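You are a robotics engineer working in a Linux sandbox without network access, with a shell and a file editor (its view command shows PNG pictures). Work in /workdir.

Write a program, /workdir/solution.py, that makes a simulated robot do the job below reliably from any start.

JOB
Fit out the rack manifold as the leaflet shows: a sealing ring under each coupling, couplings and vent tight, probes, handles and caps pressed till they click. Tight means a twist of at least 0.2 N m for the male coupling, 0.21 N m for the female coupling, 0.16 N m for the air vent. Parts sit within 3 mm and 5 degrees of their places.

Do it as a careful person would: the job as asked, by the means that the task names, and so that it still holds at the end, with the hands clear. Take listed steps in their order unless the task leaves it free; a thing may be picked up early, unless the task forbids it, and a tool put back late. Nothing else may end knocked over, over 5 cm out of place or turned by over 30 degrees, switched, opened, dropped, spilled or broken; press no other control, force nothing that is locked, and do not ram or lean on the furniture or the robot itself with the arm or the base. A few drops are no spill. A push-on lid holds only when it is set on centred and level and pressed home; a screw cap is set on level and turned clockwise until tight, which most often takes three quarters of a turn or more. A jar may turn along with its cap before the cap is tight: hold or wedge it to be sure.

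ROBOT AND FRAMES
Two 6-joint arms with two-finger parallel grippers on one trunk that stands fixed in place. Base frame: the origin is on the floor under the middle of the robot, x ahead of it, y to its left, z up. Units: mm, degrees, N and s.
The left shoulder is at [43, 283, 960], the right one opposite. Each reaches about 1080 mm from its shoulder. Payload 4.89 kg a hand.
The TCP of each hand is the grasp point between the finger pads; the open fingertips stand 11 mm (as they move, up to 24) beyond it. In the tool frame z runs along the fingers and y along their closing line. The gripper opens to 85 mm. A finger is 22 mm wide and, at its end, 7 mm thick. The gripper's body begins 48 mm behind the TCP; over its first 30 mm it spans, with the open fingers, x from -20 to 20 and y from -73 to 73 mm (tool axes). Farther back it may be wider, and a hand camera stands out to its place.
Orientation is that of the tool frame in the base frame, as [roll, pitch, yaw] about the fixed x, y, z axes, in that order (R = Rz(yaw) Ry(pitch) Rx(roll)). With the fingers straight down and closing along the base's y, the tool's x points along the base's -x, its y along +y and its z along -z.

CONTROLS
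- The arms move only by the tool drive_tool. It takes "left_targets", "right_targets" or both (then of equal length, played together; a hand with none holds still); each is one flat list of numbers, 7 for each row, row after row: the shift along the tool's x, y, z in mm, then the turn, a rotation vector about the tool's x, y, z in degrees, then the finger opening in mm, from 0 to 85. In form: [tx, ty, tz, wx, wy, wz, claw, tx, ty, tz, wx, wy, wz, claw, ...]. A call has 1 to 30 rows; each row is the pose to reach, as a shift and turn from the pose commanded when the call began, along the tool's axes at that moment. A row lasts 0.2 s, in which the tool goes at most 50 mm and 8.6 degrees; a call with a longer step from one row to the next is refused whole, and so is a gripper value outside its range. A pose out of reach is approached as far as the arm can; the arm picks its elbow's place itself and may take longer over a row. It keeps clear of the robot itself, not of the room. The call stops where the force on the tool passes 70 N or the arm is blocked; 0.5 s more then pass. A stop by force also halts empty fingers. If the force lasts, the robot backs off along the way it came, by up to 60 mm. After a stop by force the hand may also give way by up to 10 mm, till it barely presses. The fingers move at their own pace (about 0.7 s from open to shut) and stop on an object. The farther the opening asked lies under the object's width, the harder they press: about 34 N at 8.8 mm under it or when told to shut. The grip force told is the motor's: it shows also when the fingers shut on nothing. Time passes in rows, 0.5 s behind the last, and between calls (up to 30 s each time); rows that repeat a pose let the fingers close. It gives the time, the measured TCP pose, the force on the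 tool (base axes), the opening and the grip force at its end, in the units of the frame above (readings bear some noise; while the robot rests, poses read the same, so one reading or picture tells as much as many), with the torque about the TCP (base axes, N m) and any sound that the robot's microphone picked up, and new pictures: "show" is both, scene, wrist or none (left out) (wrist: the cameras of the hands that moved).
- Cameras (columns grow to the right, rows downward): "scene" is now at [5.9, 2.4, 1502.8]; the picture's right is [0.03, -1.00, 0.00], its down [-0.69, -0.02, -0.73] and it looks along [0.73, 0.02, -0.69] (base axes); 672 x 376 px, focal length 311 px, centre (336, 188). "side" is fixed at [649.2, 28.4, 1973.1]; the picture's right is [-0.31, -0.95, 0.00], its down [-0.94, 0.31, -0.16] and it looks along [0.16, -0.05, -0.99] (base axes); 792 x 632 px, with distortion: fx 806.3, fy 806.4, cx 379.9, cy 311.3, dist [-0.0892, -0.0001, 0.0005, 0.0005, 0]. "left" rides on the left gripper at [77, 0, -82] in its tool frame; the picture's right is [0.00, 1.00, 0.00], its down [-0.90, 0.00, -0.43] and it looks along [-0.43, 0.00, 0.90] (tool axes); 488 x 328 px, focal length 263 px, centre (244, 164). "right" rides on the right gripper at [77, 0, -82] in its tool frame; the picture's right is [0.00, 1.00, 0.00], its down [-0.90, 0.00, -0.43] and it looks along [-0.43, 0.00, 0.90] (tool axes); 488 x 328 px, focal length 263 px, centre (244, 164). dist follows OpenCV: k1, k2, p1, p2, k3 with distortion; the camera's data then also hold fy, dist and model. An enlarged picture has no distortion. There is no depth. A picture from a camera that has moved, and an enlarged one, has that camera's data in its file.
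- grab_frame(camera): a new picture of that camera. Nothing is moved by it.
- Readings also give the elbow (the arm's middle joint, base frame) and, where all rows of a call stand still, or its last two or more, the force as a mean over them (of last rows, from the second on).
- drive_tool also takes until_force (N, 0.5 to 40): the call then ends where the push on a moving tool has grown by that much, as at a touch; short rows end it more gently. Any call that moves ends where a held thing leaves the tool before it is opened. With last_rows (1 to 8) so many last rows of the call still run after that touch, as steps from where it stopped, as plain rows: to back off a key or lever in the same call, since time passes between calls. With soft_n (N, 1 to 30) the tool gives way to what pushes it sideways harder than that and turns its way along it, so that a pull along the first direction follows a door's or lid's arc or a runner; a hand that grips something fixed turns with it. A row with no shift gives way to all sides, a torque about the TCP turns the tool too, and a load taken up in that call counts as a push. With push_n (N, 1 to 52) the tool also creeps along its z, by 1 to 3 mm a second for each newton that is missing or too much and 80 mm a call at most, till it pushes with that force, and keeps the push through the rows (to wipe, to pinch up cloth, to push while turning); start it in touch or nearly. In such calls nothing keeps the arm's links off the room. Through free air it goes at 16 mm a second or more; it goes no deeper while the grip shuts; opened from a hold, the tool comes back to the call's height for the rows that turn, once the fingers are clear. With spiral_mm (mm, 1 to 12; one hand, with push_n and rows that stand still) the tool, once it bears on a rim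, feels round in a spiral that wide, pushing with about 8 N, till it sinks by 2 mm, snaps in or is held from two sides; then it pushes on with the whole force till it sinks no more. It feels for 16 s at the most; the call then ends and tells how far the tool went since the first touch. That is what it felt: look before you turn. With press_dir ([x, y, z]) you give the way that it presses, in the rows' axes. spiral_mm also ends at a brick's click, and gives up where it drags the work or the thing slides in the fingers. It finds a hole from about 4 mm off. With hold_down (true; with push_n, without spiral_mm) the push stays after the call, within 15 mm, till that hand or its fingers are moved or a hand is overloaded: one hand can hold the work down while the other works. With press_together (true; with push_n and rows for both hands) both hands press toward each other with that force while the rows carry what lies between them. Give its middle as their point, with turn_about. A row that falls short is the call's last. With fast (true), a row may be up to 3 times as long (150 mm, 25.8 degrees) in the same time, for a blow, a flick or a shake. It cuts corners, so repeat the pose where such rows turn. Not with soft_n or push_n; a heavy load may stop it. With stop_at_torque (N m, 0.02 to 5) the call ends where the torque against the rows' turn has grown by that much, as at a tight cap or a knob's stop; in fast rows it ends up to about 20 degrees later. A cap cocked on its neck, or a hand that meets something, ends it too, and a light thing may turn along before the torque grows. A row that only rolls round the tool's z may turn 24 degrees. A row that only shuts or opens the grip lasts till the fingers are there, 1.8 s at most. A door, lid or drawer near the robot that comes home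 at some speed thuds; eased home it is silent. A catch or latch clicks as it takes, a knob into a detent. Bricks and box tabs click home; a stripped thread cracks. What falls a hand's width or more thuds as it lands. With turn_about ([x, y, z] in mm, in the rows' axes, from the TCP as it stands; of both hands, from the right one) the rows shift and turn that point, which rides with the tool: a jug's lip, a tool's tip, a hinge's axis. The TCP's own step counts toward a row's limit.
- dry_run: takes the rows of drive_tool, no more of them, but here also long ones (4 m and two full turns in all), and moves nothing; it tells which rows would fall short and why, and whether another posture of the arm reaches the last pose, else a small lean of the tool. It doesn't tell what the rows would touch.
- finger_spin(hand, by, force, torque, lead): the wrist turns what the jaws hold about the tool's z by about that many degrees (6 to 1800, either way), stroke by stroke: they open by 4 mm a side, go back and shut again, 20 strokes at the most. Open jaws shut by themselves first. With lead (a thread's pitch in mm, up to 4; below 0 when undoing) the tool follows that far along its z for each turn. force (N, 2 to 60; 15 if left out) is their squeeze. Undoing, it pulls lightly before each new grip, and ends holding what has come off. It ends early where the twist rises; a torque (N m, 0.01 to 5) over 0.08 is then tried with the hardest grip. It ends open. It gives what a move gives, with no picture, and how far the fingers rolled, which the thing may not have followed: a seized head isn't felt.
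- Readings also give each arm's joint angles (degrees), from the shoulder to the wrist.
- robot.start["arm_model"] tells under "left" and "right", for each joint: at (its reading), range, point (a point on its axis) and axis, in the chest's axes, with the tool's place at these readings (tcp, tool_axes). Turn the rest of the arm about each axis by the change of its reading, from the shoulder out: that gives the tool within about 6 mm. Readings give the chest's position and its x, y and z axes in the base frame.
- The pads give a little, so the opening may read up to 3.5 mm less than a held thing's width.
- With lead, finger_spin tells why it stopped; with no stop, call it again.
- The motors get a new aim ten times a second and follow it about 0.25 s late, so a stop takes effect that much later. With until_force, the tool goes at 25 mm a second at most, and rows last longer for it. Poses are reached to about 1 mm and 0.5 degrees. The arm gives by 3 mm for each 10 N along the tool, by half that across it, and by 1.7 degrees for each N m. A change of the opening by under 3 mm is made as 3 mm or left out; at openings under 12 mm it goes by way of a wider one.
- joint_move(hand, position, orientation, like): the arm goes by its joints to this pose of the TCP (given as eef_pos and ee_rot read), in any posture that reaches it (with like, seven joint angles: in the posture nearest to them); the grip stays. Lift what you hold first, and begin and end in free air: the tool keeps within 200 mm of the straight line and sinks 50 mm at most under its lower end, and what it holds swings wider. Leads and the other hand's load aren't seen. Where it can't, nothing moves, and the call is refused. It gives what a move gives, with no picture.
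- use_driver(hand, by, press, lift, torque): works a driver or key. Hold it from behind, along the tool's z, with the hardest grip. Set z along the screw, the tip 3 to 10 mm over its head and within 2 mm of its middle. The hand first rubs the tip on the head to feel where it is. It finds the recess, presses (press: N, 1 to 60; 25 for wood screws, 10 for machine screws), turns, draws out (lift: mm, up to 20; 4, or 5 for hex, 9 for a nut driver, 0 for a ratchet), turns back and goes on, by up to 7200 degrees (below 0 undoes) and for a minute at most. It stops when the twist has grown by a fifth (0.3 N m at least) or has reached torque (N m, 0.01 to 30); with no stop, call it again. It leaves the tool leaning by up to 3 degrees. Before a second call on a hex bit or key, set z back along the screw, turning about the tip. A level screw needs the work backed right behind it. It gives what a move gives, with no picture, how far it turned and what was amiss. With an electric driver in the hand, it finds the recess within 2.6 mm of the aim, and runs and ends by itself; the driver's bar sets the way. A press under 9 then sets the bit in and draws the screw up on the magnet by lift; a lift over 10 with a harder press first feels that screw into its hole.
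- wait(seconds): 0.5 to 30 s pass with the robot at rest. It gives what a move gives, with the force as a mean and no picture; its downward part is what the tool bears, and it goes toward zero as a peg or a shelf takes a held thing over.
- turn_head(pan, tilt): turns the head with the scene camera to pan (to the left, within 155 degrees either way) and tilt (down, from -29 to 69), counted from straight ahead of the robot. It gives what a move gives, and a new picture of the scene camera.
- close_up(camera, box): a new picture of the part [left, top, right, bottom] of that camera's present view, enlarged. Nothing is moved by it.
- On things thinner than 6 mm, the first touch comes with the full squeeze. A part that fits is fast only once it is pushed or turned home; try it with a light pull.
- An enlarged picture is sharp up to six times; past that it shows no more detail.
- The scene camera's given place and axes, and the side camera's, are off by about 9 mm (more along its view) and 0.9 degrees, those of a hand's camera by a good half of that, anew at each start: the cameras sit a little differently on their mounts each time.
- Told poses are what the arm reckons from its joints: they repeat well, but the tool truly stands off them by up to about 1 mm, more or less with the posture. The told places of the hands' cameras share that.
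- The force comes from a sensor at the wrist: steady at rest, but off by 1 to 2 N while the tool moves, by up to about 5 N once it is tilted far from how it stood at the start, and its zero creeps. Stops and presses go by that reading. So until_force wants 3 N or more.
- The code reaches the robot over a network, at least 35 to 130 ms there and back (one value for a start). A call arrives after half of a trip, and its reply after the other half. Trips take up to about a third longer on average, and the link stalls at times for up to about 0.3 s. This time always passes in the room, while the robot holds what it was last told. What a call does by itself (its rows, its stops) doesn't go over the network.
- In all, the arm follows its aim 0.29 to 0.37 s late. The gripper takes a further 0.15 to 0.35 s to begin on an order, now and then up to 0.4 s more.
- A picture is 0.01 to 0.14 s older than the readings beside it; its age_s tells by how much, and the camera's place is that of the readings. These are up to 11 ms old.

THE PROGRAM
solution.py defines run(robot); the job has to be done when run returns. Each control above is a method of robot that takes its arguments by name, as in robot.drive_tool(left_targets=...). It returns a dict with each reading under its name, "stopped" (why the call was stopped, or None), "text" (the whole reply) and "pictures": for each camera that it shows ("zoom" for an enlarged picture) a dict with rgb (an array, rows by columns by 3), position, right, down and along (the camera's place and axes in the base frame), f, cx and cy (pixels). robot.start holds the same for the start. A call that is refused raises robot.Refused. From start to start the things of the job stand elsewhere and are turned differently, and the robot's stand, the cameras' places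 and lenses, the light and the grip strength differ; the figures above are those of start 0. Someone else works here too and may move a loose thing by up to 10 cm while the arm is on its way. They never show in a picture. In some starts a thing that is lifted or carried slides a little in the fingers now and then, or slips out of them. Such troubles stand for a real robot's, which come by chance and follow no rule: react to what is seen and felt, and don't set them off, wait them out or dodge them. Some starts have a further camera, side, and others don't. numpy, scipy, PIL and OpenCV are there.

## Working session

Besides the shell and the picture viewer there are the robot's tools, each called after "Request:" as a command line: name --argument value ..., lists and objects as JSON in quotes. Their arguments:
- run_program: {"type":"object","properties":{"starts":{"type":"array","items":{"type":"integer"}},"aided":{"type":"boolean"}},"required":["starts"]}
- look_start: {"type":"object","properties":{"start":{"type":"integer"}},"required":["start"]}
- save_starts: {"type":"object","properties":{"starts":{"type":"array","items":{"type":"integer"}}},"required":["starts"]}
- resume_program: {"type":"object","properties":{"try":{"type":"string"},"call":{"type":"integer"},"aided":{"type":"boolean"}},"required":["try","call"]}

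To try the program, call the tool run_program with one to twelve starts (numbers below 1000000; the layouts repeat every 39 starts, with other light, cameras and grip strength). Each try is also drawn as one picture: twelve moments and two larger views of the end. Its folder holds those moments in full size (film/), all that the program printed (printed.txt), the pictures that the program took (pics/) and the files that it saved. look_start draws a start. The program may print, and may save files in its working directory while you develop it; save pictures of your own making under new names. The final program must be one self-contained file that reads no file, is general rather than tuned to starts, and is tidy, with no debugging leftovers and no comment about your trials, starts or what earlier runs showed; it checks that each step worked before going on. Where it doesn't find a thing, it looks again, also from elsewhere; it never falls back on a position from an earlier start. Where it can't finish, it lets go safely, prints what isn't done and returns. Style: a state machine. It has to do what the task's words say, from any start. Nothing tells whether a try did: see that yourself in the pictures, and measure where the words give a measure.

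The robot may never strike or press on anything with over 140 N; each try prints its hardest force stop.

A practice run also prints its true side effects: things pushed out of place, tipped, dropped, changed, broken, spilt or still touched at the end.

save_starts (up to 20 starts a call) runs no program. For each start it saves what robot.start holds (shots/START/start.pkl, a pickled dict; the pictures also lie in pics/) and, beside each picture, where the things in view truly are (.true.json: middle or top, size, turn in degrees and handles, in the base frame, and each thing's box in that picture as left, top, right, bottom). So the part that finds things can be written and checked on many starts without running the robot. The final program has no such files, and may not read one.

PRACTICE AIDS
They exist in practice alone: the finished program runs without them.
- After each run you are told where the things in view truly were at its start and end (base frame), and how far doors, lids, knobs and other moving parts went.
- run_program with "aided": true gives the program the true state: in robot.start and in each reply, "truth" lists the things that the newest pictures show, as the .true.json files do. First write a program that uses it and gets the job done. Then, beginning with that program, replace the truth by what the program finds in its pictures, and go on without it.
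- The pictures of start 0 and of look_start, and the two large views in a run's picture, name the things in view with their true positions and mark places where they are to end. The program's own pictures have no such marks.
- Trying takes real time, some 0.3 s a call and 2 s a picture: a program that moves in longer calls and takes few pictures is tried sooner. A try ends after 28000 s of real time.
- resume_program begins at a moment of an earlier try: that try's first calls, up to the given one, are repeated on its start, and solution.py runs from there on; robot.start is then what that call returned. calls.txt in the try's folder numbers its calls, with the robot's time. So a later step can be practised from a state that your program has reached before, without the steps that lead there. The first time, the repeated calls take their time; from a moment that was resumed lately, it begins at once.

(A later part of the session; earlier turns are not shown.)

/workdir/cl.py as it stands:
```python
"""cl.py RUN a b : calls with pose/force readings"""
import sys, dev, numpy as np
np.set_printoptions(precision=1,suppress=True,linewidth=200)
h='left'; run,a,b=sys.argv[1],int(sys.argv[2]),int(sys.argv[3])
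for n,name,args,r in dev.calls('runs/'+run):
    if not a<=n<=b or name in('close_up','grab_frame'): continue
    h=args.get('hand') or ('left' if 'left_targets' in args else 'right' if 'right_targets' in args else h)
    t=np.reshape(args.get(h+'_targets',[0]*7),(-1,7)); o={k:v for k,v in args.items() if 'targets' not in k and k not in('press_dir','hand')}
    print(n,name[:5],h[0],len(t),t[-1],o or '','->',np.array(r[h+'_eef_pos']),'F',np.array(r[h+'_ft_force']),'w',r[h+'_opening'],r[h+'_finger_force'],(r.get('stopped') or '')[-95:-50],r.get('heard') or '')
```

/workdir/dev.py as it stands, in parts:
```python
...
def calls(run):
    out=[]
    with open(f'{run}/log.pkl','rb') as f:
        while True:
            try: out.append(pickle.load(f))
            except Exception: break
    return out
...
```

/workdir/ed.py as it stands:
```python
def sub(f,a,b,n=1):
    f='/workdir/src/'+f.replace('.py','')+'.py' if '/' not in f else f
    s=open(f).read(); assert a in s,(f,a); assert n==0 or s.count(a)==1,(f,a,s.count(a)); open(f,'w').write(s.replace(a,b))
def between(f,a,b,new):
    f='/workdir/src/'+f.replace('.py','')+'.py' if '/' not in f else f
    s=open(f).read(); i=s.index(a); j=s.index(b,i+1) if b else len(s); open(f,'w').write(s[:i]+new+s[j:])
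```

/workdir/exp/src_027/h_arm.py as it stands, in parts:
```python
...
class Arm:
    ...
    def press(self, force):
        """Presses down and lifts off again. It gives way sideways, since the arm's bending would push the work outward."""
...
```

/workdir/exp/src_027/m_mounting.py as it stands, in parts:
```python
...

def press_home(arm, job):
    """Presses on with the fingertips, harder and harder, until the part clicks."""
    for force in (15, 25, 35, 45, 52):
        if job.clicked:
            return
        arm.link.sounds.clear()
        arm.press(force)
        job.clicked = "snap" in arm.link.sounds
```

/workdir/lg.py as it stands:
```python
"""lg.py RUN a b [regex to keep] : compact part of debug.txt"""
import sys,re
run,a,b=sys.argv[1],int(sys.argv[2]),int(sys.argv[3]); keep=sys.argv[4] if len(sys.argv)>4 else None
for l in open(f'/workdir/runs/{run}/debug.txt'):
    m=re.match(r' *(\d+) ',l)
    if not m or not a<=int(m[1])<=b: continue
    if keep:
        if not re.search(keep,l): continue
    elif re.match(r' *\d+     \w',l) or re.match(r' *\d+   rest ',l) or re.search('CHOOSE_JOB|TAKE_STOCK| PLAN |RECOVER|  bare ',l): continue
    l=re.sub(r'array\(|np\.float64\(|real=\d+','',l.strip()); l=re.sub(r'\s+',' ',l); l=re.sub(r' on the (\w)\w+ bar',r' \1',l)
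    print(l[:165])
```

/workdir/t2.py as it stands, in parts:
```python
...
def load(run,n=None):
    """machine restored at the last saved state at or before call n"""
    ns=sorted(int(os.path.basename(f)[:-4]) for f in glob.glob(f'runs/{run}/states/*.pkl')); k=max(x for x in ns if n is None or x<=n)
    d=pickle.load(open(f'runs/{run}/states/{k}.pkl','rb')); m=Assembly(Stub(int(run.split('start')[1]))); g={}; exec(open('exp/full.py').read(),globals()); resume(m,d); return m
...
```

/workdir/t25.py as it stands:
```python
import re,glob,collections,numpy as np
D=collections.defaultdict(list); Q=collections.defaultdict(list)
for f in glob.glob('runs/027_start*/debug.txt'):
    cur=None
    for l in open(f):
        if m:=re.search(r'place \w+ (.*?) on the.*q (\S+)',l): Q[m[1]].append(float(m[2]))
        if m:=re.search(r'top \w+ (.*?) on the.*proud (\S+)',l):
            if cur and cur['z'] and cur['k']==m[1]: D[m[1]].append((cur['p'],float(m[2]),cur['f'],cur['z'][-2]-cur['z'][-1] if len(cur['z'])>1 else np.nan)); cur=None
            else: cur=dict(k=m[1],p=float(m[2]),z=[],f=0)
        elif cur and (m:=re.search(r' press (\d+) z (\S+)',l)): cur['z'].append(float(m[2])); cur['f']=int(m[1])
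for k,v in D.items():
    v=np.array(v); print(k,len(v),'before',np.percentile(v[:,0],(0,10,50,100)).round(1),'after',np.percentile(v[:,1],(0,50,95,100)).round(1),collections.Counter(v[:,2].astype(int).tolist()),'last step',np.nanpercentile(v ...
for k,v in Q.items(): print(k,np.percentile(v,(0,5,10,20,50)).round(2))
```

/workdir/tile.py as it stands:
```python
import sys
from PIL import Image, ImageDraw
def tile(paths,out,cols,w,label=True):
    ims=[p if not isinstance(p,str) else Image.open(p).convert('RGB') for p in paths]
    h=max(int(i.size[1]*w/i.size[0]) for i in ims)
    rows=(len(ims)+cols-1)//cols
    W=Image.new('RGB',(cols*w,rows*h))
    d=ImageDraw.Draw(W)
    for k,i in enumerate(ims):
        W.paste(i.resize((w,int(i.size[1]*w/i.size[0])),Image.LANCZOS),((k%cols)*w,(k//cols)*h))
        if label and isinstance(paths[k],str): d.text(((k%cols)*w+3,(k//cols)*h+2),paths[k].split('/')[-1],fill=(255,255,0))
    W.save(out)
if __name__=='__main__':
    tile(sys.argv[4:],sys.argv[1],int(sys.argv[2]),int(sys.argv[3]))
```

```bash
cd /workdir && cat > e_tmp.py <<'E'
import dev
for run,ns in (('027_start41',(1229,1230,1231)),):
  for n,name,args,r in dev.calls('runs/'+run):
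    if n in ns: print(n, [k for k in r.keys()][:40] if n==ns[0] else '', '\n', str(r.get('text'))[:900]); print('--')
E
python3 e_tmp.py; cat exp/devtools.py | head -60; python3 t25.py
```

```text
1229 ['stopped', 'text', 'clock', 'left_eef_pos', 'left_ee_rot', 'left_ft_force', 'left_mean force', 'left_wrist_torque', 'left_opening', 'left_finger_force', 'left_joint angles', 'left_elbow', 'right_eef_pos', 'right_ee_rot', 'right_ft_force', 'right_mean force', 'right_wrist_torque', 'right_opening', 'right_finger_force', 'right_joint angles', 'right_elbow', "right joints allow a turn about the tool's z of", 'chest position', 'chest axes', 'head pan, tilt', 'pictures', 'real'] 
 clock: 2199.3
left_eef_pos: [399.2, 600.2, 1010.4]
left_ee_rot: [179.8, 0.2, -180.0]
left_ft_force: [-0.9, 0.7, -0.7]
left_mean force: [-0.82, 0.79, -0.63]
left_wrist_torque: [-0.1, -0.14, -0.01]
left_opening: 84.8
left_finger_force: 0.1
left_joint angles: [-48.3, -15.7, 0.0, 123.1, 107.7, 90.0, -48.3]
left_elbow: [-11.0, 328.9, 1369.0]
right_eef_pos: [710.8, -31.1, 886.7]
right_ee_rot: [179.8, -0.1, 59.8]
right_ft_force: [-0.5, -0.4, 15.9]
right_mean force: [-0.97, -1.81, 13.5]
right_wrist_torque: [0.2, 0.1, 0.02]
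right_opening: 0.0
right_finger_force: 27.9
right_joint angles: [20.7, 41.8, 0.0, 70.6, 112.6, 90.1, 140.9]
right_elbow: [322.1, -313.0, 1276.9]
right joints allow a turn about the tool's z of: [30.0, -310.0]
chest position: [-0.3, -0.1, 960.0]
chest axes: [[1.0, 0.0, 0.0004], [0.0, 1.0, 0.0], [-0.0004, 0.0, 1.0]]
head pan, tilt: [3.2, 43.4]
--
1230  
 clock: 2200.7
left_eef_pos: [399.5, 600.1, 1010.3]
left_ee_rot: [179.7, 0.2, -180.0]
left_ft_force: [-0.7, 0.7, -0.8]
left_mean force: [-0.82, 0.82, -0.66]
left_wrist_torque: [-0.09, -0.11, -0.01]
left_opening: 84.8
left_finger_force: 0.0
left_joint angles: [-48.3, -15.7, 0.0, 123.1, 107.7, 90.0, -48.3]
left_elbow: [-11.0, 328.9, 1369.0]
right_eef_pos: [710.8, -31.2, 887.7]
right_ee_rot: [-179.8, 0.2, 59.8]
right_ft_force: [0.8, -1.4, -0.5]
right_mean force: [0.73, -1.45, 0.12]
right_wrist_torque: [0.2, 0.12, 0.02]
right_opening: 0.0
right_finger_force: 30.6
right_joint angles: [20.7, 41.9, 0.0, 70.0, 111.7, 90.0, 140.9]
right_elbow: [323.0, -312.9, 1276.0]
right joints allow a turn about the tool's z of: [30.0, -310.0]
chest position: [0.1, -0.1, 960.0]
chest axes: [[1.0, 0.0, 0.0], [0.0, 1.0, 0.0], [0.0, 0.0, 1.0]]
head pan, tilt: [3.2, 43.4]
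heard: snap
--
1231  
 clock: 2201.9
left_eef_pos: [399.5, 600.1, 1010.3]
left_ee_rot: [179.7, 0.2, -180.0]
left_ft_force: [-0.7, 0.8, -0.6]
left_wrist_torque: [-0.11, -0.11, 0.0]
left_opening: 84.8
left_finger_force: 0.1
left_joint angles: [-48.3, -15.7, 0.0, 123.1, 107.7, 90.0, -48.3]
left_elbow: [-11.0, 328.9, 1369.0]
right_eef_pos: [712.1, -31.3, 888.8]
right_ee_rot: [-179.5, -0.2, 59.8]
right_ft_force: [0.7, -1.6, -1.0]
right_wrist_torque: [0.24, 0.11, -0.01]
right_opening: 0.0
right_finger_force: 30.7
right_joint angles: [20.5, 41.8, 0.0, 70.0, 111.7, 89.5, 140.7]
right_elbow: [323.0, -314.2, 1277.0]
right joints allow a turn about the tool's z of: [30.0, -310.0]
chest position: [0.1, -0.1, 960.0]
chest axes: [[1.0, 0.0, 0.0], [0.0, 1.0, 0.0], [0.0, 0.0, 1.0]]
head pan, tilt: [3.2, 43.4]
--
import pickle as _pickle, time as _time, os as _os
np.set_printoptions(precision=2, suppress=True, linewidth=170)
DEBUG=True
_LOG=[None,None]
def log(*a):
    if _LOG[0] is None: return print(*a)
    print('%4d'%_LOG[1]._n,*a,file=_LOG[0],flush=True)
class Rec:
    """Records every call (without the pixels) in log.pkl."""
    def __init__(self, robot, n0=0):
        self._r = robot; self.start = dict(robot.start); self.Refused = robot.Refused; self._n = n0
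        if 'arm_model' not in self.start or len(self.start.get('pictures',{}))<3:
            self.start['arm_model']=_pickle.load(open('/workdir/shots/0/start.pkl','rb'))['arm_model']
            self.start['pictures']={c:robot.grab_frame(camera=c)['pictures'][c] for c in ('scene','left','right')}
            self.start.update({k:v for k,v in robot.wait(seconds=0.5).items() if k!='pictures'}); self._n+=4
        self._f = open('log.pkl', 'wb'); self._dump('start', {}, self.start); self._t = _time.time()
    def _dump(self, name, kw, r):
        r = dict(r); r['real']=_time.time()
        if 'pictures' in r: r['pictures'] = {c: {k: v for k, v in p.items() if k != 'rgb'} for c, p in r['pictures'].items()}
        _pickle.dump((self._n, name, kw, r), self._f); self._f.flush()
    def __getattr__(self, name):
        fn = getattr(self._r, name)
        def call(**kw):
            r = fn(**kw); self._n += 1; self._dump(name, kw, r); return r
        return call
def setup(robot, state=None):
    d=_pickle.load(open(state,'rb')) if state else None
    robot=Rec(robot, d['n'] if d else 0); _LOG[:]=open('debug.txt','w'),robot; link=Link(robot); W=World(); arms=Arm(link,'left',W), Arm(link,'right',W)
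    if d: restore(d,W,arms)
    return (robot, link, W, *arms)
def restore(d,W,arms=()):
    W.level,W.table=d['level'],d['table']; W.manifold.pose=d['manifold']
    shapes={'ring':RING_TRAY,'socket':SOCKET_TRAY,'carton':CARTON,'leaflet':LEAFLET}
    W.fixtures=[Thing(n,shapes[s],T) for n,s,T in d['fixtures']]
    for p,v in zip(W.parts,d['parts']): p.__dict__.update(v)
    for a in arms:
        a.camera.mount,a.camera.balance,load,a.aim,a.claw=d[a.name][:5]; a.offset,a.heights=d[a.name][5] if len(d[a.name])>5 else (a.offset,{})
        if load is not None: a.load=Thing(W.parts[load[0]].name,W.parts[load[0]].shape,load[1])
def snapshot(W,arms,n=0):
    names={id(RING_TRAY):'ring',id(SOCKET_TRAY):'socket',id(CARTON):'carton',id(LEAFLET):'leaflet'}
    d=dict(n=n,level=W.level,table=W.table,manifold=W.manifold.pose,fixtures=[(f.name,names[id(f.shape)],f.pose) for f in W.fixtures],
           parts=[{k:v for k,v in p.__dict__.items() if k not in('kind','shape')} for p in W.parts])
    for a in arms: d[a.name]=(a.camera.mount,a.camera.balance,a.load and ([p.shape for p in W.parts].index(a.load.shape),a.load.pose),a.aim,a.claw,(a.offset,a.heights))
    return d
def checkpoint(robot,W,arms,tag=''):
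    _pickle.dump(snapshot(W,arms,robot._n),open(f'state{robot._n}.pkl','wb')); print('CHECKPOINT',robot._n,tag,'t',arms[0].link.readings['clock'],'real',round(_time.time()-robot._t))
def say(tag,r,arm):
    print(tag,'| n',arm.link.robot._n,'t',r.get('clock'),'stop',r.get('stopped'),'pos',arm.pose[:3,3],'F',arm.force,'tq',arm.reading('wrist_torque'),'open',arm.opening,'grip',arm.reading('finger_force'),
          {k:v for k,v in r.items() if not k.startswith(('left','right','chest','head','clock','stopped','text','pictures','truth'))})
def truth(r,name): return [(t['name'],t['centre'],t['yaw'],t['tilt']) for t in r.get('truth',[]) if name in t['name']]
def pack(v): return dict(rgb=v.rgb,told=v.told,mount=v.mount,f=v.f,centre=v.centre,size=v.size,balance=v.balance,gripper=[(t.name,t.pose,[(p.paint,p.corners,p.is_round) for p in t.shape.pieces]) for t in v.gripper])
probe 24 before [ 5.5  5.8  6.8 14.8] after [-0.6 -0.1  0.7 14.7] Counter({25: 14, 15: 5, 35: 4, 52: 1}) last step [0.1 2.5 4.6]
handle 24 before [1.  1.  1.2 1.5] after [-0.2 -0.   0.3  0.3] Counter({25: 18, 35: 4, 15: 2}) last step [0.6 0.9 1.1]
small cap 23 before [0.8 1.  1.2 1.5] after [-0.3  0.   0.3  1.5] Counter({25: 12, 15: 7, 35: 4}) last step [0.4 0.9 1.1]
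large cap 24 before [1.  1.1 1.4 6.1] after [-0.1  0.2  1.1  1.5] Counter({25: 14, 15: 7, 35: 3}) last step [0.5 0.9 1.1]
small ring [0.34 0.4  0.43 0.48 0.67]
large ring [0.4  0.49 0.53 0.56 0.8 ]
male coupling [0.33 0.34 0.38 0.45 0.49]
female coupling [0.36 0.38 0.44 0.49 0.56]
air vent [0.67 0.68 0.7  0.74 0.81]
probe [0.68 0.73 0.78 0.8  0.85]
handle [0.02 0.09 0.51 0.76 0.82]
small cap [0.59 0.72 0.76 0.81 0.86]
large cap [0.73 0.74 0.76 0.82 0.86]
```

```bash
cd /workdir && cat > t26.py <<'E'
"""t26.py RUN: for each press, where the snap was heard"""
import dev,sys,glob,numpy as np
for d in sorted(glob.glob(f'runs/{sys.argv[1]}_start*')):
    out=[];prev=None
    cs=list(dev.calls(d))
    for i,(n,name,a,r) in enumerate(cs):
        if r.get('heard') and 'snap' in str(r['heard']):
            h='left' if 'left_targets' in a else 'right'
            k='P%d'%a['push_n'] if 'push_n' in a else 'U' if 'until_force' in a else 'after%s'%cs[i-1][2].get('push_n') 
            if 'spiral_mm' in a: k+='s'
            out.append(f"{n}:{k}")
    print(d[5:],len(out),' '.join(out))
E
python3 t26.py 027; python3 t26.py 024
```

```text
027_start39 8 822:P25 905:P25 1008:P25 1081:P35 1172:P25 1287:P10s 1337:P25 1415:P25
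027_start40 8 760:P15 812:P25 905:P25 995:P25 1081:P25 1130:P15 1184:P25 1270:P15
027_start41 8 765:P15 840:P15 949:P35 1025:P25 1082:P25 1152:P15 1230:after15 1277:P15
027_start47 8 941:P35 999:P25 1077:P25 1138:P15 1243:P15 1305:P35 1353:P25 1405:P25
027_start48 8 849:P25 903:P25 1005:P35 1077:P25 1141:P25 1212:after15 1294:P25 1355:P25
027_start50 8 736:P25 783:P25 880:P25 972:P25 1123:P25 1171:after15 1248:P35 1300:P25
027_start52 8 805:P25 865:P35 964:P25 1034:P25 1102:P25 1164:P35 1243:P25 1294:P25
027_start55 8 858:P25 940:P35 1038:P25 1138:P35 1242:P25 1323:P25 1367:P15 1422:P25
027_start60 8 806:P35 855:P15 954:P25 1060:P25 1104:P15 1150:P25 1240:P25 1296:P35
027_start62 8 971:P25 1047:P25 1140:P25 1205:P25 1273:P35 1336:P25 1387:P25 1466:P25
027_start64 8 791:P25 853:P25 924:P15 1016:P25 1090:P15 1176:P35 1223:P15 1291:after15
027_start69 8 725:P35 770:P15 841:P25 940:P25 1038:P25 1092:P25 1144:P35 1216:P15
024_start22 8 706:P15 758:P25 830:P35 905:P25 960:P15 1033:P25 1086:P35 1141:P25
024_start24 8 957:P25 1021:P25 1102:P25 1204:P25 1305:P25 1432:P25 1484:P35 1538:P35
024_start26 8 1117:afterNone 1688:P15 1780:P25 1875:P35 1925:P25 1997:P25 2074:P25 2147:P25
024_start27 7 1101:afterNone 1557:P35 1653:P25 1739:P25 1792:P25 1827:P10s 1882:P25
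024_start28 8 697:P35 746:P25 812:P25 900:P25 977:P25 1033:P35 1115:P25 1170:P35
024_start29 8 804:P35 849:P25 934:P25 1000:P25 1080:P25 1130:P25 1180:P25 1246:P35
024_start31 8 927:P25 985:P25 1084:P15 1152:P15 1206:P25 1253:P15 1291:P15 1359:P35
024_start32 8 975:P25 1020:after15 1122:P25 1195:P15 1261:P35 1310:P25 1373:P25 1443:P15
024_start33 8 792:P25 848:P25 923:P25 996:P35 1050:P15 1101:P25 1147:P25 1193:P25
024_start34 8 832:P25 909:P25 983:P25 1082:P25 1251:P25 1314:P35 1370:P15 1407:P25
024_start36 8 779:P35 854:P25 945:P35 1023:P25 1138:P15 1187:P25 1240:P25 1291:P15
024_start38 8 783:P25 830:P25 927:P35 1023:P25 1076:P35 1128:P15 1198:P25 1250:P25
```

```bash
cd /workdir && cat exp/full.py; cat build.py; python3 lg.py 027_start41 1200 1245 | cut -c1-200; python3 lg.py 027_start48 1205 1225 | cut -c1-200;  ls runs/027_start41/states | sort -n | awk '$1>1200 && $1<1250' | tr '\n' ' '; ls runs/027_start50/states | sort -n | awk '$1>1160 && $1<1190' | tr '\n' ' '
```

```text
def keep(tag,view,part,before,T,tool):
    _pickle.dump((tag,_LOG[1]._n,{k:v for k,v in pack(view).items() if k!='rgb'},part.kind.name,part.colour,before,T,tool),_KEEP); _KEEP.flush()
def stock(m):
    for p in m.world.loose(): log('   ',p.name, None if p.pose is None else (p.middle.round(1), p.pose[:3,2], round(float(p.quality),2)))
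_last=[None]
def trace(m,state):
    if state is State.TAKE_STOCK and _last[0] is state: return
    _last[0]=state
    log(state.name,m.arm.name,m.job if state in (State.LOCATE,State.FEEL_SEAT) else '','t=%.0f'%m.link.readings['clock'],'real=%.0f'%(_time.time()-_LOG[1]._t))
    if state in (State.CHOOSE_JOB,State.SURVEY,State.RECOVER):
        d=snapshot(m.world,m.arms,_LOG[1]._n); P=m.world.parts
        d['jobs']=[dict(part=j.part and P.index(j.part),done=j.done,setbacks=j.setbacks,moves=j.moves,searches=j.searches,tries=j.tries,clicked=j.clicked) for j in m.jobs]
        d['m']=dict(state=state.name,arm=m.arms.index(m.arm),job=m.job and m.jobs.index(m.job),part=m.part and P.index(m.part),surveyed=m.surveyed,widths=[a.grip_width for a in m.arms],hold=m.pick and m.part.kind.holds.index(m.pick.hold) if m.pick and m.pick.hold in m.part.kind.holds else None)
        _os.makedirs('states',exist_ok=True); _pickle.dump(d,open(f'states/{d["n"]}.pkl','wb'))
    if STOP and STOP(m,state): raise SystemExit
def resume(m,d):
    restore(d,m.world,m.arms); P=m.world.parts; e=d['m']
    for j,v in zip(m.jobs,d['jobs']): j.__dict__.update(v); j.part=None if v['part'] is None else P[v['part']]; j.setbacks=j.moves=j.searches=0
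    m.arm=m.arms[e['arm']]; m.job=None if e['job'] is None else m.jobs[e['job']]; m.part=None if e['part'] is None else P[e['part']]
    m.findings={a:None for a in m.arms}; m.levelled=True; m.surveyed=e['surveyed']
    for a,w in zip(m.arms,e['widths']): a.grip_width=w
    if e['hold'] is not None: m.pick=Pick(m.part.kind.holds[e['hold']],None,EZ,0,None,0)
    return State[e['state']]
STOP=None; RESUME=None
def run(robot):
    global _KEEP
    d=_pickle.load(open(RESUME,'rb')) if RESUME else None
    robot=Rec(robot,d['n'] if d else 0); _LOG[:]=open('debug.txt','w'),robot; _KEEP=open('keep.pkl','wb')
    m=Assembly(robot)
    if d:
        first=resume(m,d); real=m.spot_manifold
        def once(): m.spot_manifold=real; return first
        m.spot_manifold=once
    import contextlib,io
    try:
        with contextlib.redirect_stdout(io.StringIO()): m.run()
    except SystemExit: pass
    print('left:',[str(j) for j in m.jobs if not j.done][:3],'setbacks',m.setbacks)
"""build.py                -> final solution.py (debug lines stripped)
   build.py dev [RUN N] [STOP-expr] -> state machine with logging; RUN N resumes from runs/RUN/states/N.pkl
   build.py exp/x.py       -> experiment.   Always writes lib.py (sources) for offline use."""
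import glob, sys, re
src=''.join(open(f).read() for f in sorted(glob.glob('/workdir/src/*.py')))
open('/workdir/lib.py','w').write(src)
a=sys.argv[1:]
if not a:
    src=''.join(l for l in src.splitlines(True) if not l.strip().startswith('if DEBUG')).replace('DEBUG = False\n\n\n','')
    assert 'DEBUG' not in src
else:
    src+='\n\n'+open('/workdir/exp/devtools.py').read()+'\n\n'+open('/workdir/exp/full.py').read()
    if a[0]=='dev':
        a=a[1:]
        if len(a)>=2: src+=f"RESUME='/workdir/runs/{a[0]}/states/{a[1]}.pkl'\n"; a=a[2:]
        if a: src+=f"STOP=lambda m,state: {a[0]}\n"
    else: src+='\n\n'+open(a[0]).read()
open('/workdir/solution.py','w').write(src.rstrip()+'\n')
1201 pre-grasp red large cap q 0.97 seen 1.00 moved 0.3 turn 0.0
1207 grip red large cap width 32.0 of 32 force 37.1 tilt 0 cost 0.2 patch on pad [ 0. 0. -4.5] miss [-0.06 0.05 -0.51]
1210 in hand red large cap q 0.35 near 0.76 far 0.75 shift 1.3 [ 0.26 -0.37 1.4 ] axis [0. 0. 0.]
1212 in hand red large cap q 0.30 near 0.72 far 0.72 shift 1.3 [ 0.32 -0.41 1.35] axis [0. 0. 0.]
1215 lowered red large cap r left 9.7 of 10.5 [-0.14 0.24] F [ 0.7 -1. -0.1]
1217 lowered red large cap r left 2.0 of 10.5 [-0.24 1.04] F [-0.2 0.8 1.8]
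1222 FEEL_SEAT right red large cap r t=2187 
1228 top red large cap r proud 1.2
1228 PRESS right t=2197 
1229 press 15 z 886.8 [-0.5 -0.4 15.9] [ 0.24 -0.37 0.4 -0.3 -0.1 -0. ]
1230 heard snap
1233 CHECK_HOME right t=2204 
1239 top red large cap r proud 1.5
1240 LOCATE right blue large cap s t=2216 
1210 top blue small cap s proud 1.5
1210 PRESS left t=2256 
1211 press 15 z 882.3 [-2.1 1.6 15.4] [ 0.07 -0.35 1.1 0.2 -0.1 0. ]
1212 heard snap
1214 CHECK_HOME left t=2262 
1218 top blue small cap s proud 0.0
1219 LOCATE left red large cap r t=2272 
1240.pkl 1180.pkl 
```

```bash
cd /workdir && cat > e_tmp.py <<'E'
from ed import *
between('src/m_mounting.py','def press_home(arm, job):','job.clicked = "snap" in arm.link.sounds','XXX') if False else None
s=open('src/m_mounting.py').read()
i=s.index('def press_home(arm, job):')
s=s[:i]+'''def press_home(arm, job):
    """Presses on with the fingertips, harder and harder, until the part clicks, and once more to set it right down."""
    for force in (15, 25, 35, 45, 52, 52):
        arm.link.sounds.clear()
        arm.press(force)
        if job.clicked:
            return
        job.clicked = "snap" in arm.link.sounds
'''
open('src/m_mounting.py','w').write(s)
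import pickle, lib, sys
d=pickle.load(open('runs/027_start41/states/1240.pkl','rb'))
for k,j in enumerate(d['jobs']): print(k,j['done'],j['clicked'],j['part'],end=' | ')
d['jobs'][15].update(done=False,clicked=False,tries=0)
pickle.dump(d,open('runs/027_start41/states/1240.pkl','wb'))
E
python3 e_tmp.py; tail -12 src/m_mounting.py; python3 build.py dev 027_start41 1240
```

```text
0 True False 14 | 1 True False 11 | 2 True False 15 | 3 True False 12 | 4 True False 0 | 5 True False 1 | 6 True False 2 | 7 True False 3 | 8 True False 10 | 9 True True 13 | 10 True True 16 | 11 True True 4 | 12 True True 5 | 13 True True 6 | 14 True True 7 | 15 True True 8 | 16 False False None |     if DEBUG: log('  top', job, 'proud %.1f' % proud)
    return proud


def press_home(arm, job):
    """Presses on with the fingertips, harder and harder, until the part clicks, and once more to set it right down."""
    for force in (15, 25, 35, 45, 52, 52):
        arm.link.sounds.clear()
        arm.press(force)
        if job.clicked:
            return
        job.clicked = "snap" in arm.link.sounds
```

Request:
resume_program --try "runs/027_start41" --call 1240

```text
start 41: the program ran to its end; ended at 2600 s after 490 calls; force stops 0; side effects: none; picture: runs/028_start41/film.png
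truly, at the start (base frame, mm): rack manifold middle [791.0, 18.0, 777.0], turned 176.0 degrees; small sealing ring middle [788.0, 245.0, 761.0], turned -90.0 degrees; large sealing ring middle [788.0, 300.0, 761.0], turned -90.0 degrees; small sealing ring middle [850.0, 245.0, 761.0], turned -90.0 degrees; large sealing ring middle [850.0, 300.0, 761.0], turned -90.0 degrees; male coupling middle [803.0, -258.0, 763.0], turned 49.0 degrees; small dust cap middle [1038.0, -180.0, 750.0], turned 153.0 degrees; female coupling middle [702.0, -257.0, 754.0], turned 7.0 degrees; large dust cap middle [696.0, -360.0, 747.0], turned -86.0 degrees; temperature probe middle [813.0, 421.0, 749.0], turned -96.0 degrees; valve handle middle [703.0, 233.0, 747.0], turned 5.0 degrees; male coupling middle [969.0, -384.0, 752.0], turned 118.0 degrees; small dust cap middle [714.0, -172.0, 750.0], turned 29.0 degrees; female coupling middle [987.0, -225.0, 755.0], turned 135.0 degrees; large dust cap middle [897.0, -238.0, 757.0], turned 17.0 degrees; temperature probe middle [915.0, 380.0, 759.0], turned 25.0 degrees
truly, at the end (base frame, mm): rack manifold middle [751.0, 10.0, 777.0], turned 176.0 degrees; small sealing ring middle [776.0, -35.0, 806.0], turned -71.0 degrees; large sealing ring middle [711.0, -29.0, 806.0], turned -175.0 degrees; small sealing ring middle [782.0, 50.0, 806.0], turned -142.0 degrees; large sealing ring middle [717.0, 55.0, 806.0], turned -152.0 degrees; male coupling middle [782.0, 50.0, 825.0], turned 7.0 degrees; small dust cap middle [782.0, 50.0, 848.0], turned 44.0 degrees; female coupling middle [717.0, 54.0, 827.0], turned -5.0 degrees; large dust cap middle [696.0, -360.0, 747.0], turned -86.0 degrees; temperature probe middle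 [661.0, -26.0, 821.0], turned 96.0 degrees; valve handle middle [858.0, 44.0, 812.0], turned -4.0 degrees; male coupling middle [776.0, -34.0, 825.0], turned 24.0 degrees; small dust cap middle [776.0, -34.0, 848.0], turned 14.0 degrees; female coupling middle [711.0, -30.0, 827.0], turned 163.0 degrees; large dust cap middle [711.0, -30.0, 856.0], turned 13.0 degrees; temperature probe middle [667.0, 58.0, 823.0], turned 172.0 degrees
left: ['red large cap on the return bar', 'blue large cap on the supply bar'] setbacks 40
```

```bash
cd /workdir && head -50 runs/028_start41/debug.txt | cut -c1-220; grep -c SETBACK runs/028_start41/debug.txt; grep SETBACK runs/028_start41/debug.txt | cut -d'|' -f2 | sort | uniq -c | cut -c1-250
```

```text
1244 SPOT_MANIFOLD right  t=2217 real=0
1244 CHOOSE_JOB right  t=2217 real=0
1244 FEEL_SEAT right red large cap on the return bar t=2217 real=0
1247   top red large cap on the return bar proud 1.3
1247 PRESS right  t=2224 real=7
1248   press 15 z 887.0 [-1.3 -0.8 16.2] [-0.22  0.01  0.3  -0.3   0.4  -0.  ]
1253   press 25 z 887.0 [ 0.  -1.2 23.3] [-0.04  0.14  2.   -0.3   0.   -0.  ]
1257   press 35 z 886.9 [ 1.4 -1.6 34.2] [-0.07 -0.08  2.3  -0.3   0.1  -0.  ]
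1262   press 45 z 886.8 [-0.6 -1.2 44.3] [-0.16 -0.25  2.3  -0.9   0.3   0.  ]
1267   press 52 z 886.6 [ 0.2 -0.5 50.3] [-0.29 -0.06  2.   -0.6  -0.2   0.1 ]
1271   press 52 z 886.6 [-0.1 -0.3 51.1] [ 0.06 -0.26  1.6  -0.4   0.   -0.  ]
1278 SETBACK PRESS red large cap on the return bar | the red large cap on the return bar has not clicked
1278 RECOVER right  t=2268 real=96
1279 CHOOSE_JOB right  t=2271 real=97
1279 FEEL_SEAT right red large cap on the return bar t=2271 real=97
1285   top red large cap on the return bar proud 1.2
1285 PRESS right  t=2281 real=105
1286   press 15 z 886.9 [ 3.   0.2 14.6] [-0.22  0.01  0.3  -0.1   0.4   0.  ]
1292   press 25 z 887.0 [ 0.4  0.1 23.8] [-0.04 -0.09  2.1  -0.9   0.4   0.  ]
1297   press 35 z 886.7 [ 0.7 -1.4 34.5] [-0.03 -0.09  2.3  -0.7   0.4   0.  ]
1302   press 45 z 886.7 [ 1.3  0.4 43.5] [-0.41 -0.33  1.9  -0.8   0.5   0.  ]
1307   press 52 z 886.5 [ 0.5 -0.7 52. ] [-0.63 -0.33  1.8  -0.8   1.    0.01]
1312   press 52 z 886.6 [ 0.  -0.9 51.1] [-0.35 -0.26  2.1  -0.5   0.8   0.01]
1318 SETBACK PRESS red large cap on the return bar | the red large cap on the return bar has not clicked
1318 RECOVER right  t=2328 real=193
1319 CHOOSE_JOB right  t=2330 real=194
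1319 FEEL_SEAT right red large cap on the return bar t=2330 real=194
1325   top red large cap on the return bar proud 1.4
1325 PRESS right  t=2340 real=202
1326   press 15 z 887.1 [ 2.5 -2.4 14.4] [-0.15 -0.26  0.3  -0.5   0.3   0.  ]
1331   press 25 z 886.9 [ 0.4 -0.7 24.9] [ 0.15  0.27  1.9  -0.2  -0.1   0.  ]
1337   press 35 z 886.8 [ 1.6 -0.6 34.7] [-0.19 -0.11  2.1  -0.9   0.4   0.  ]
1341   press 45 z 886.8 [ 1.2  0.  43.9] [-0.35 -0.02  1.6  -0.2   0.7  -0.  ]
1346   press 52 z 886.5 [-0.3 -1.  50.6] [-0.45 -0.19  2.1  -0.4   0.4  -0.  ]
1351   press 52 z 886.7 [-0.5 -0.9 50.8] [ 0.16 -0.31  1.6  -0.7   0.1   0.  ]
1358 SETBACK PRESS red large cap on the return bar | the red large cap on the return bar has not clicked
1358 RECOVER right  t=2387 real=302
1359 SPOT_MANIFOLD right  t=2390 real=304
1361   scene score 0.17
1364   scene score 0.20
1367   scene score 0.21
1370   scene score 0.19
1370 SETBACK SPOT_MANIFOLD red large cap on the return bar | the manifold is not in sight
1370 RECOVER right  t=2401 real=313
1370 SPOT_MANIFOLD right  t=2401 real=313
1371   scene score 0.18
1374   scene score 0.20
1377   scene score 0.24
1380   scene score 0.17
1380 SETBACK SPOT_MANIFOLD red large cap on the return bar | the manifold is not in sight
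40
     37  the manifold is not in sight
      3  the red large cap on the return bar has not clicked
```

```bash
cd /workdir && python3 cl.py 028_start41 1240 1275 | cut -c1-220; python3 cl.py 027_start41 1238 1242 | cut -c1-220
```

```text
1244 start l 1 [0 0 0 0 0 0 0]  -> [ 399.4  599.7 1010.2] F [-0.6  0.9 -0.5] w 84.8 0.0  
1245 drive r 4 [0.2 0.2 9.  0.  0.1 0.  0. ]  -> [710.7 -31.  908.4] F [ 0.8 -1.7 -0.5] w 0.0 30.5  
1246 drive r 2 [0. 0. 8. 0. 0. 0. 0.]  -> [710.8 -31.  900.1] F [ 0.2 -1.4 -0.7] w 0.0 30.5  
1247 drive r 25 [ 0.  0. 29.  0.  0.  0.  0.] {'until_force': 4} -> [710.8 -31.  887.2] F [ 0.1 -1.4  0.1] w 0.0 28.3  much as was asked; the commanded pose now li 
1248 drive r 8 [0. 0. 0. 0. 0. 0. 0.] {'push_n': 15, 'soft_n': 1} -> [710.7 -31.2 886.9] F [-1.3 -0.8 16.2] w 0.0 28.0  
1249 drive r 3 [ 1.6  0.7 -9.5  0.3 -0.4  0.   0. ]  -> [710.9 -31.  887.8] F [ 0.3 -1.7 -0.9] w 0.0 30.8  
1250 drive r 2 [-0.1 -0.1 -1.1 -0.6  0.3 -0.   0. ]  -> [710.5 -31.4 889. ] F [ 0.4 -1.7 -1. ] w 0.0 30.5  
1251 drive r 2 [ 0.2  0.   0.   0.1  0.2 -0.   0. ]  -> [710.6 -30.4 889. ] F [ 0.4 -1.3 -0.9] w 0.0 30.2  
1252 drive r 2 [-0.2  0.2  0.   0.  -0.1  0.   0. ]  -> [710.6 -31.3 888.9] F [ 0.8 -1.6 -0.8] w 0.0 30.7  
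1253 drive r 8 [0. 0. 0. 0. 0. 0. 0.] {'push_n': 25, 'soft_n': 1} -> [710.7 -31.4 886.9] F [ 0.  -1.2 23.3] w 0.0 27.8  
1254 drive r 3 [  2.2   1.1 -14.5   0.3  -0.    0.    0. ]  -> [710.8 -31.2 887.6] F [ 0.5 -1.7 -0.6] w 0.0 30.9  
1255 drive r 2 [-0.2 -0.1 -1.3 -0.5  0.5 -0.   0. ]  -> [710.6 -30.7 889.2] F [ 0.5 -1.7 -1.2] w 0.0 30.4  
1256 drive r 2 [-0.3  0.1  0.2  0.1  0.1  0.   0. ]  -> [710.7 -30.9 889.1] F [ 0.3 -1.4 -1.1] w 0.0 30.6  
1257 drive r 8 [0. 0. 0. 0. 0. 0. 0.] {'push_n': 35, 'soft_n': 1} -> [710.6 -30.9 886.8] F [ 1.4 -1.6 34.2] w 0.0 28.0  
1258 drive r 3 [  3.3   1.8 -19.5   0.3  -0.1   0.    0. ]  -> [711.1 -30.9 887.4] F [ 1.1 -1.5 -0.5] w 0.0 30.2  
1259 drive r 2 [-0.2 -0.4 -1.4 -0.7  0.6 -0.   0. ]  -> [710.9 -30.1 888.6] F [ 0.6 -1.4 -1.1] w 0.0 30.6  
1260 drive r 2 [-0.4  0.1 -0.1  0.   0.1 -0.1  0. ]  -> [710.8 -30.1 888.6] F [ 0.5 -1.7 -1.2] w 0.0 30.2  
1261 drive r 2 [-0.4  0.2 -0.1  0.   0.1 -0.   0. ]  -> [710.7 -31.  889. ] F [ 0.6 -1.3 -0.9] w 0.0 30.8  
1262 drive r 8 [0. 0. 0. 0. 0. 0. 0.] {'push_n': 45, 'soft_n': 1} -> [710.4 -31.  886.7] F [-0.6 -1.2 44.3] w 0.0 28.1  
1263 drive r 3 [  4.3   2.8 -24.4   0.9  -0.3  -0.    0. ]  -> [712.4 -30.5 887.5] F [ 0.1 -0.7  0.2] w 0.0 30.9  
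1264 wait r 1 [0 0 0 0 0 0 0] {'seconds': 0.5} -> [712.5 -30.6 887.5] F [ 0.  -0.9 -0.4] w 0.0 30.6  
1265 drive r 2 [-1.3 -1.4 -1.2 -1.1  0.9  0.1  0. ]  -> [711.2 -30.9 888.5] F [ 0.5 -1.5 -0.8] w 0.0 30.7  
1266 drive r 2 [-0.2 -0.2 -0.1  0.1  0.1  0.   0. ]  -> [710.6 -30.6 888.5] F [ 0.7 -1.4 -0.6] w 0.0 30.6  
1267 drive r 8 [0. 0. 0. 0. 0. 0. 0.] {'push_n': 52, 'soft_n': 1} -> [710.4 -30.8 886.5] F [ 0.2 -0.5 50.3] w 0.0 27.7  
1268 drive r 3 [  5.    2.8 -28.    0.6   0.2  -0.1   0. ]  -> [711.8 -29.9 887.3] F [-0.2 -2.3  0.7] w 0.0 28.1  
1269 wait r 1 [0 0 0 0 0 0 0] {'seconds': 0.5} -> [711.8 -29.8 887.2] F [ 0.1 -2.   0.9] w 0.0 28.0  
1270 drive r 2 [-1.3 -0.7 -1.3 -0.7  1.  -0.   0. ]  -> [710.7 -30.7 888.1] F [ 0.1 -1.2 -0.4] w 0.0 30.3  
1271 drive r 8 [0. 0. 0. 0. 0. 0. 0.] {'push_n': 52, 'soft_n': 1} -> [710.5 -30.5 886.5] F [-0.1 -0.3 51.1] w 0.0 27.7  
1272 drive r 3 [  4.7   2.8 -28.    0.4  -0.    0.    0. ]  -> [711.9 -29.9 887.4] F [-0.5 -1.5  0.6] w 0.0 28.4  
1273 wait r 1 [0 0 0 0 0 0 0] {'seconds': 0.5} -> [711.9 -29.9 887.4] F [-0.1 -1.2  0.9] w 0.0 28.5  
1274 drive r 2 [-1.3 -0.7 -1.1 -0.8  1.1  0.1  0. ]  -> [710.7 -30.3 887.3] F [ 0.5 -1.7 -0.4] w 0.0 31.2  
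1275 drive r 2 [-0.2  0.1 -0.6 -0.1  0.1 -0.   0. ]  -> [710.7 -30.1 888.3] F [ 0.5 -1.9 -0.8] w 0.0 31.0  
1238 drive r 2 [-0.2 -0.1 -0.2  0.1 -0.  -0.1  0. ]  -> [710.8 -30.8 901. ] F [ 0.4 -2.1 -0.2] w 0.0 30.6  
1239 drive r 25 [ 0.4  0.4 29.7  0.   0.2  0.   0. ] {'until_force': 4} -> [711.1 -30.9 887.4] F [ 0.2 -1.8  0. ] w 0.0 27.7  much as was asked; the commanded pose now li 
1240 drive r 3 [ -0.1   0.  -30.    0.    0.    0.    0. ]  -> [710.6 -31.  916.8] F [ 0.5 -1.4 -0.8] w 0.0 30.7  
1241 drive r 12 [-294.5  102.6   42.3    6.1   31.2   54.6   85. ]  -> [ 653.3 -337.6  874.3] F [ 1.6 -2.5  0.3] w 85.1 0.0  
```

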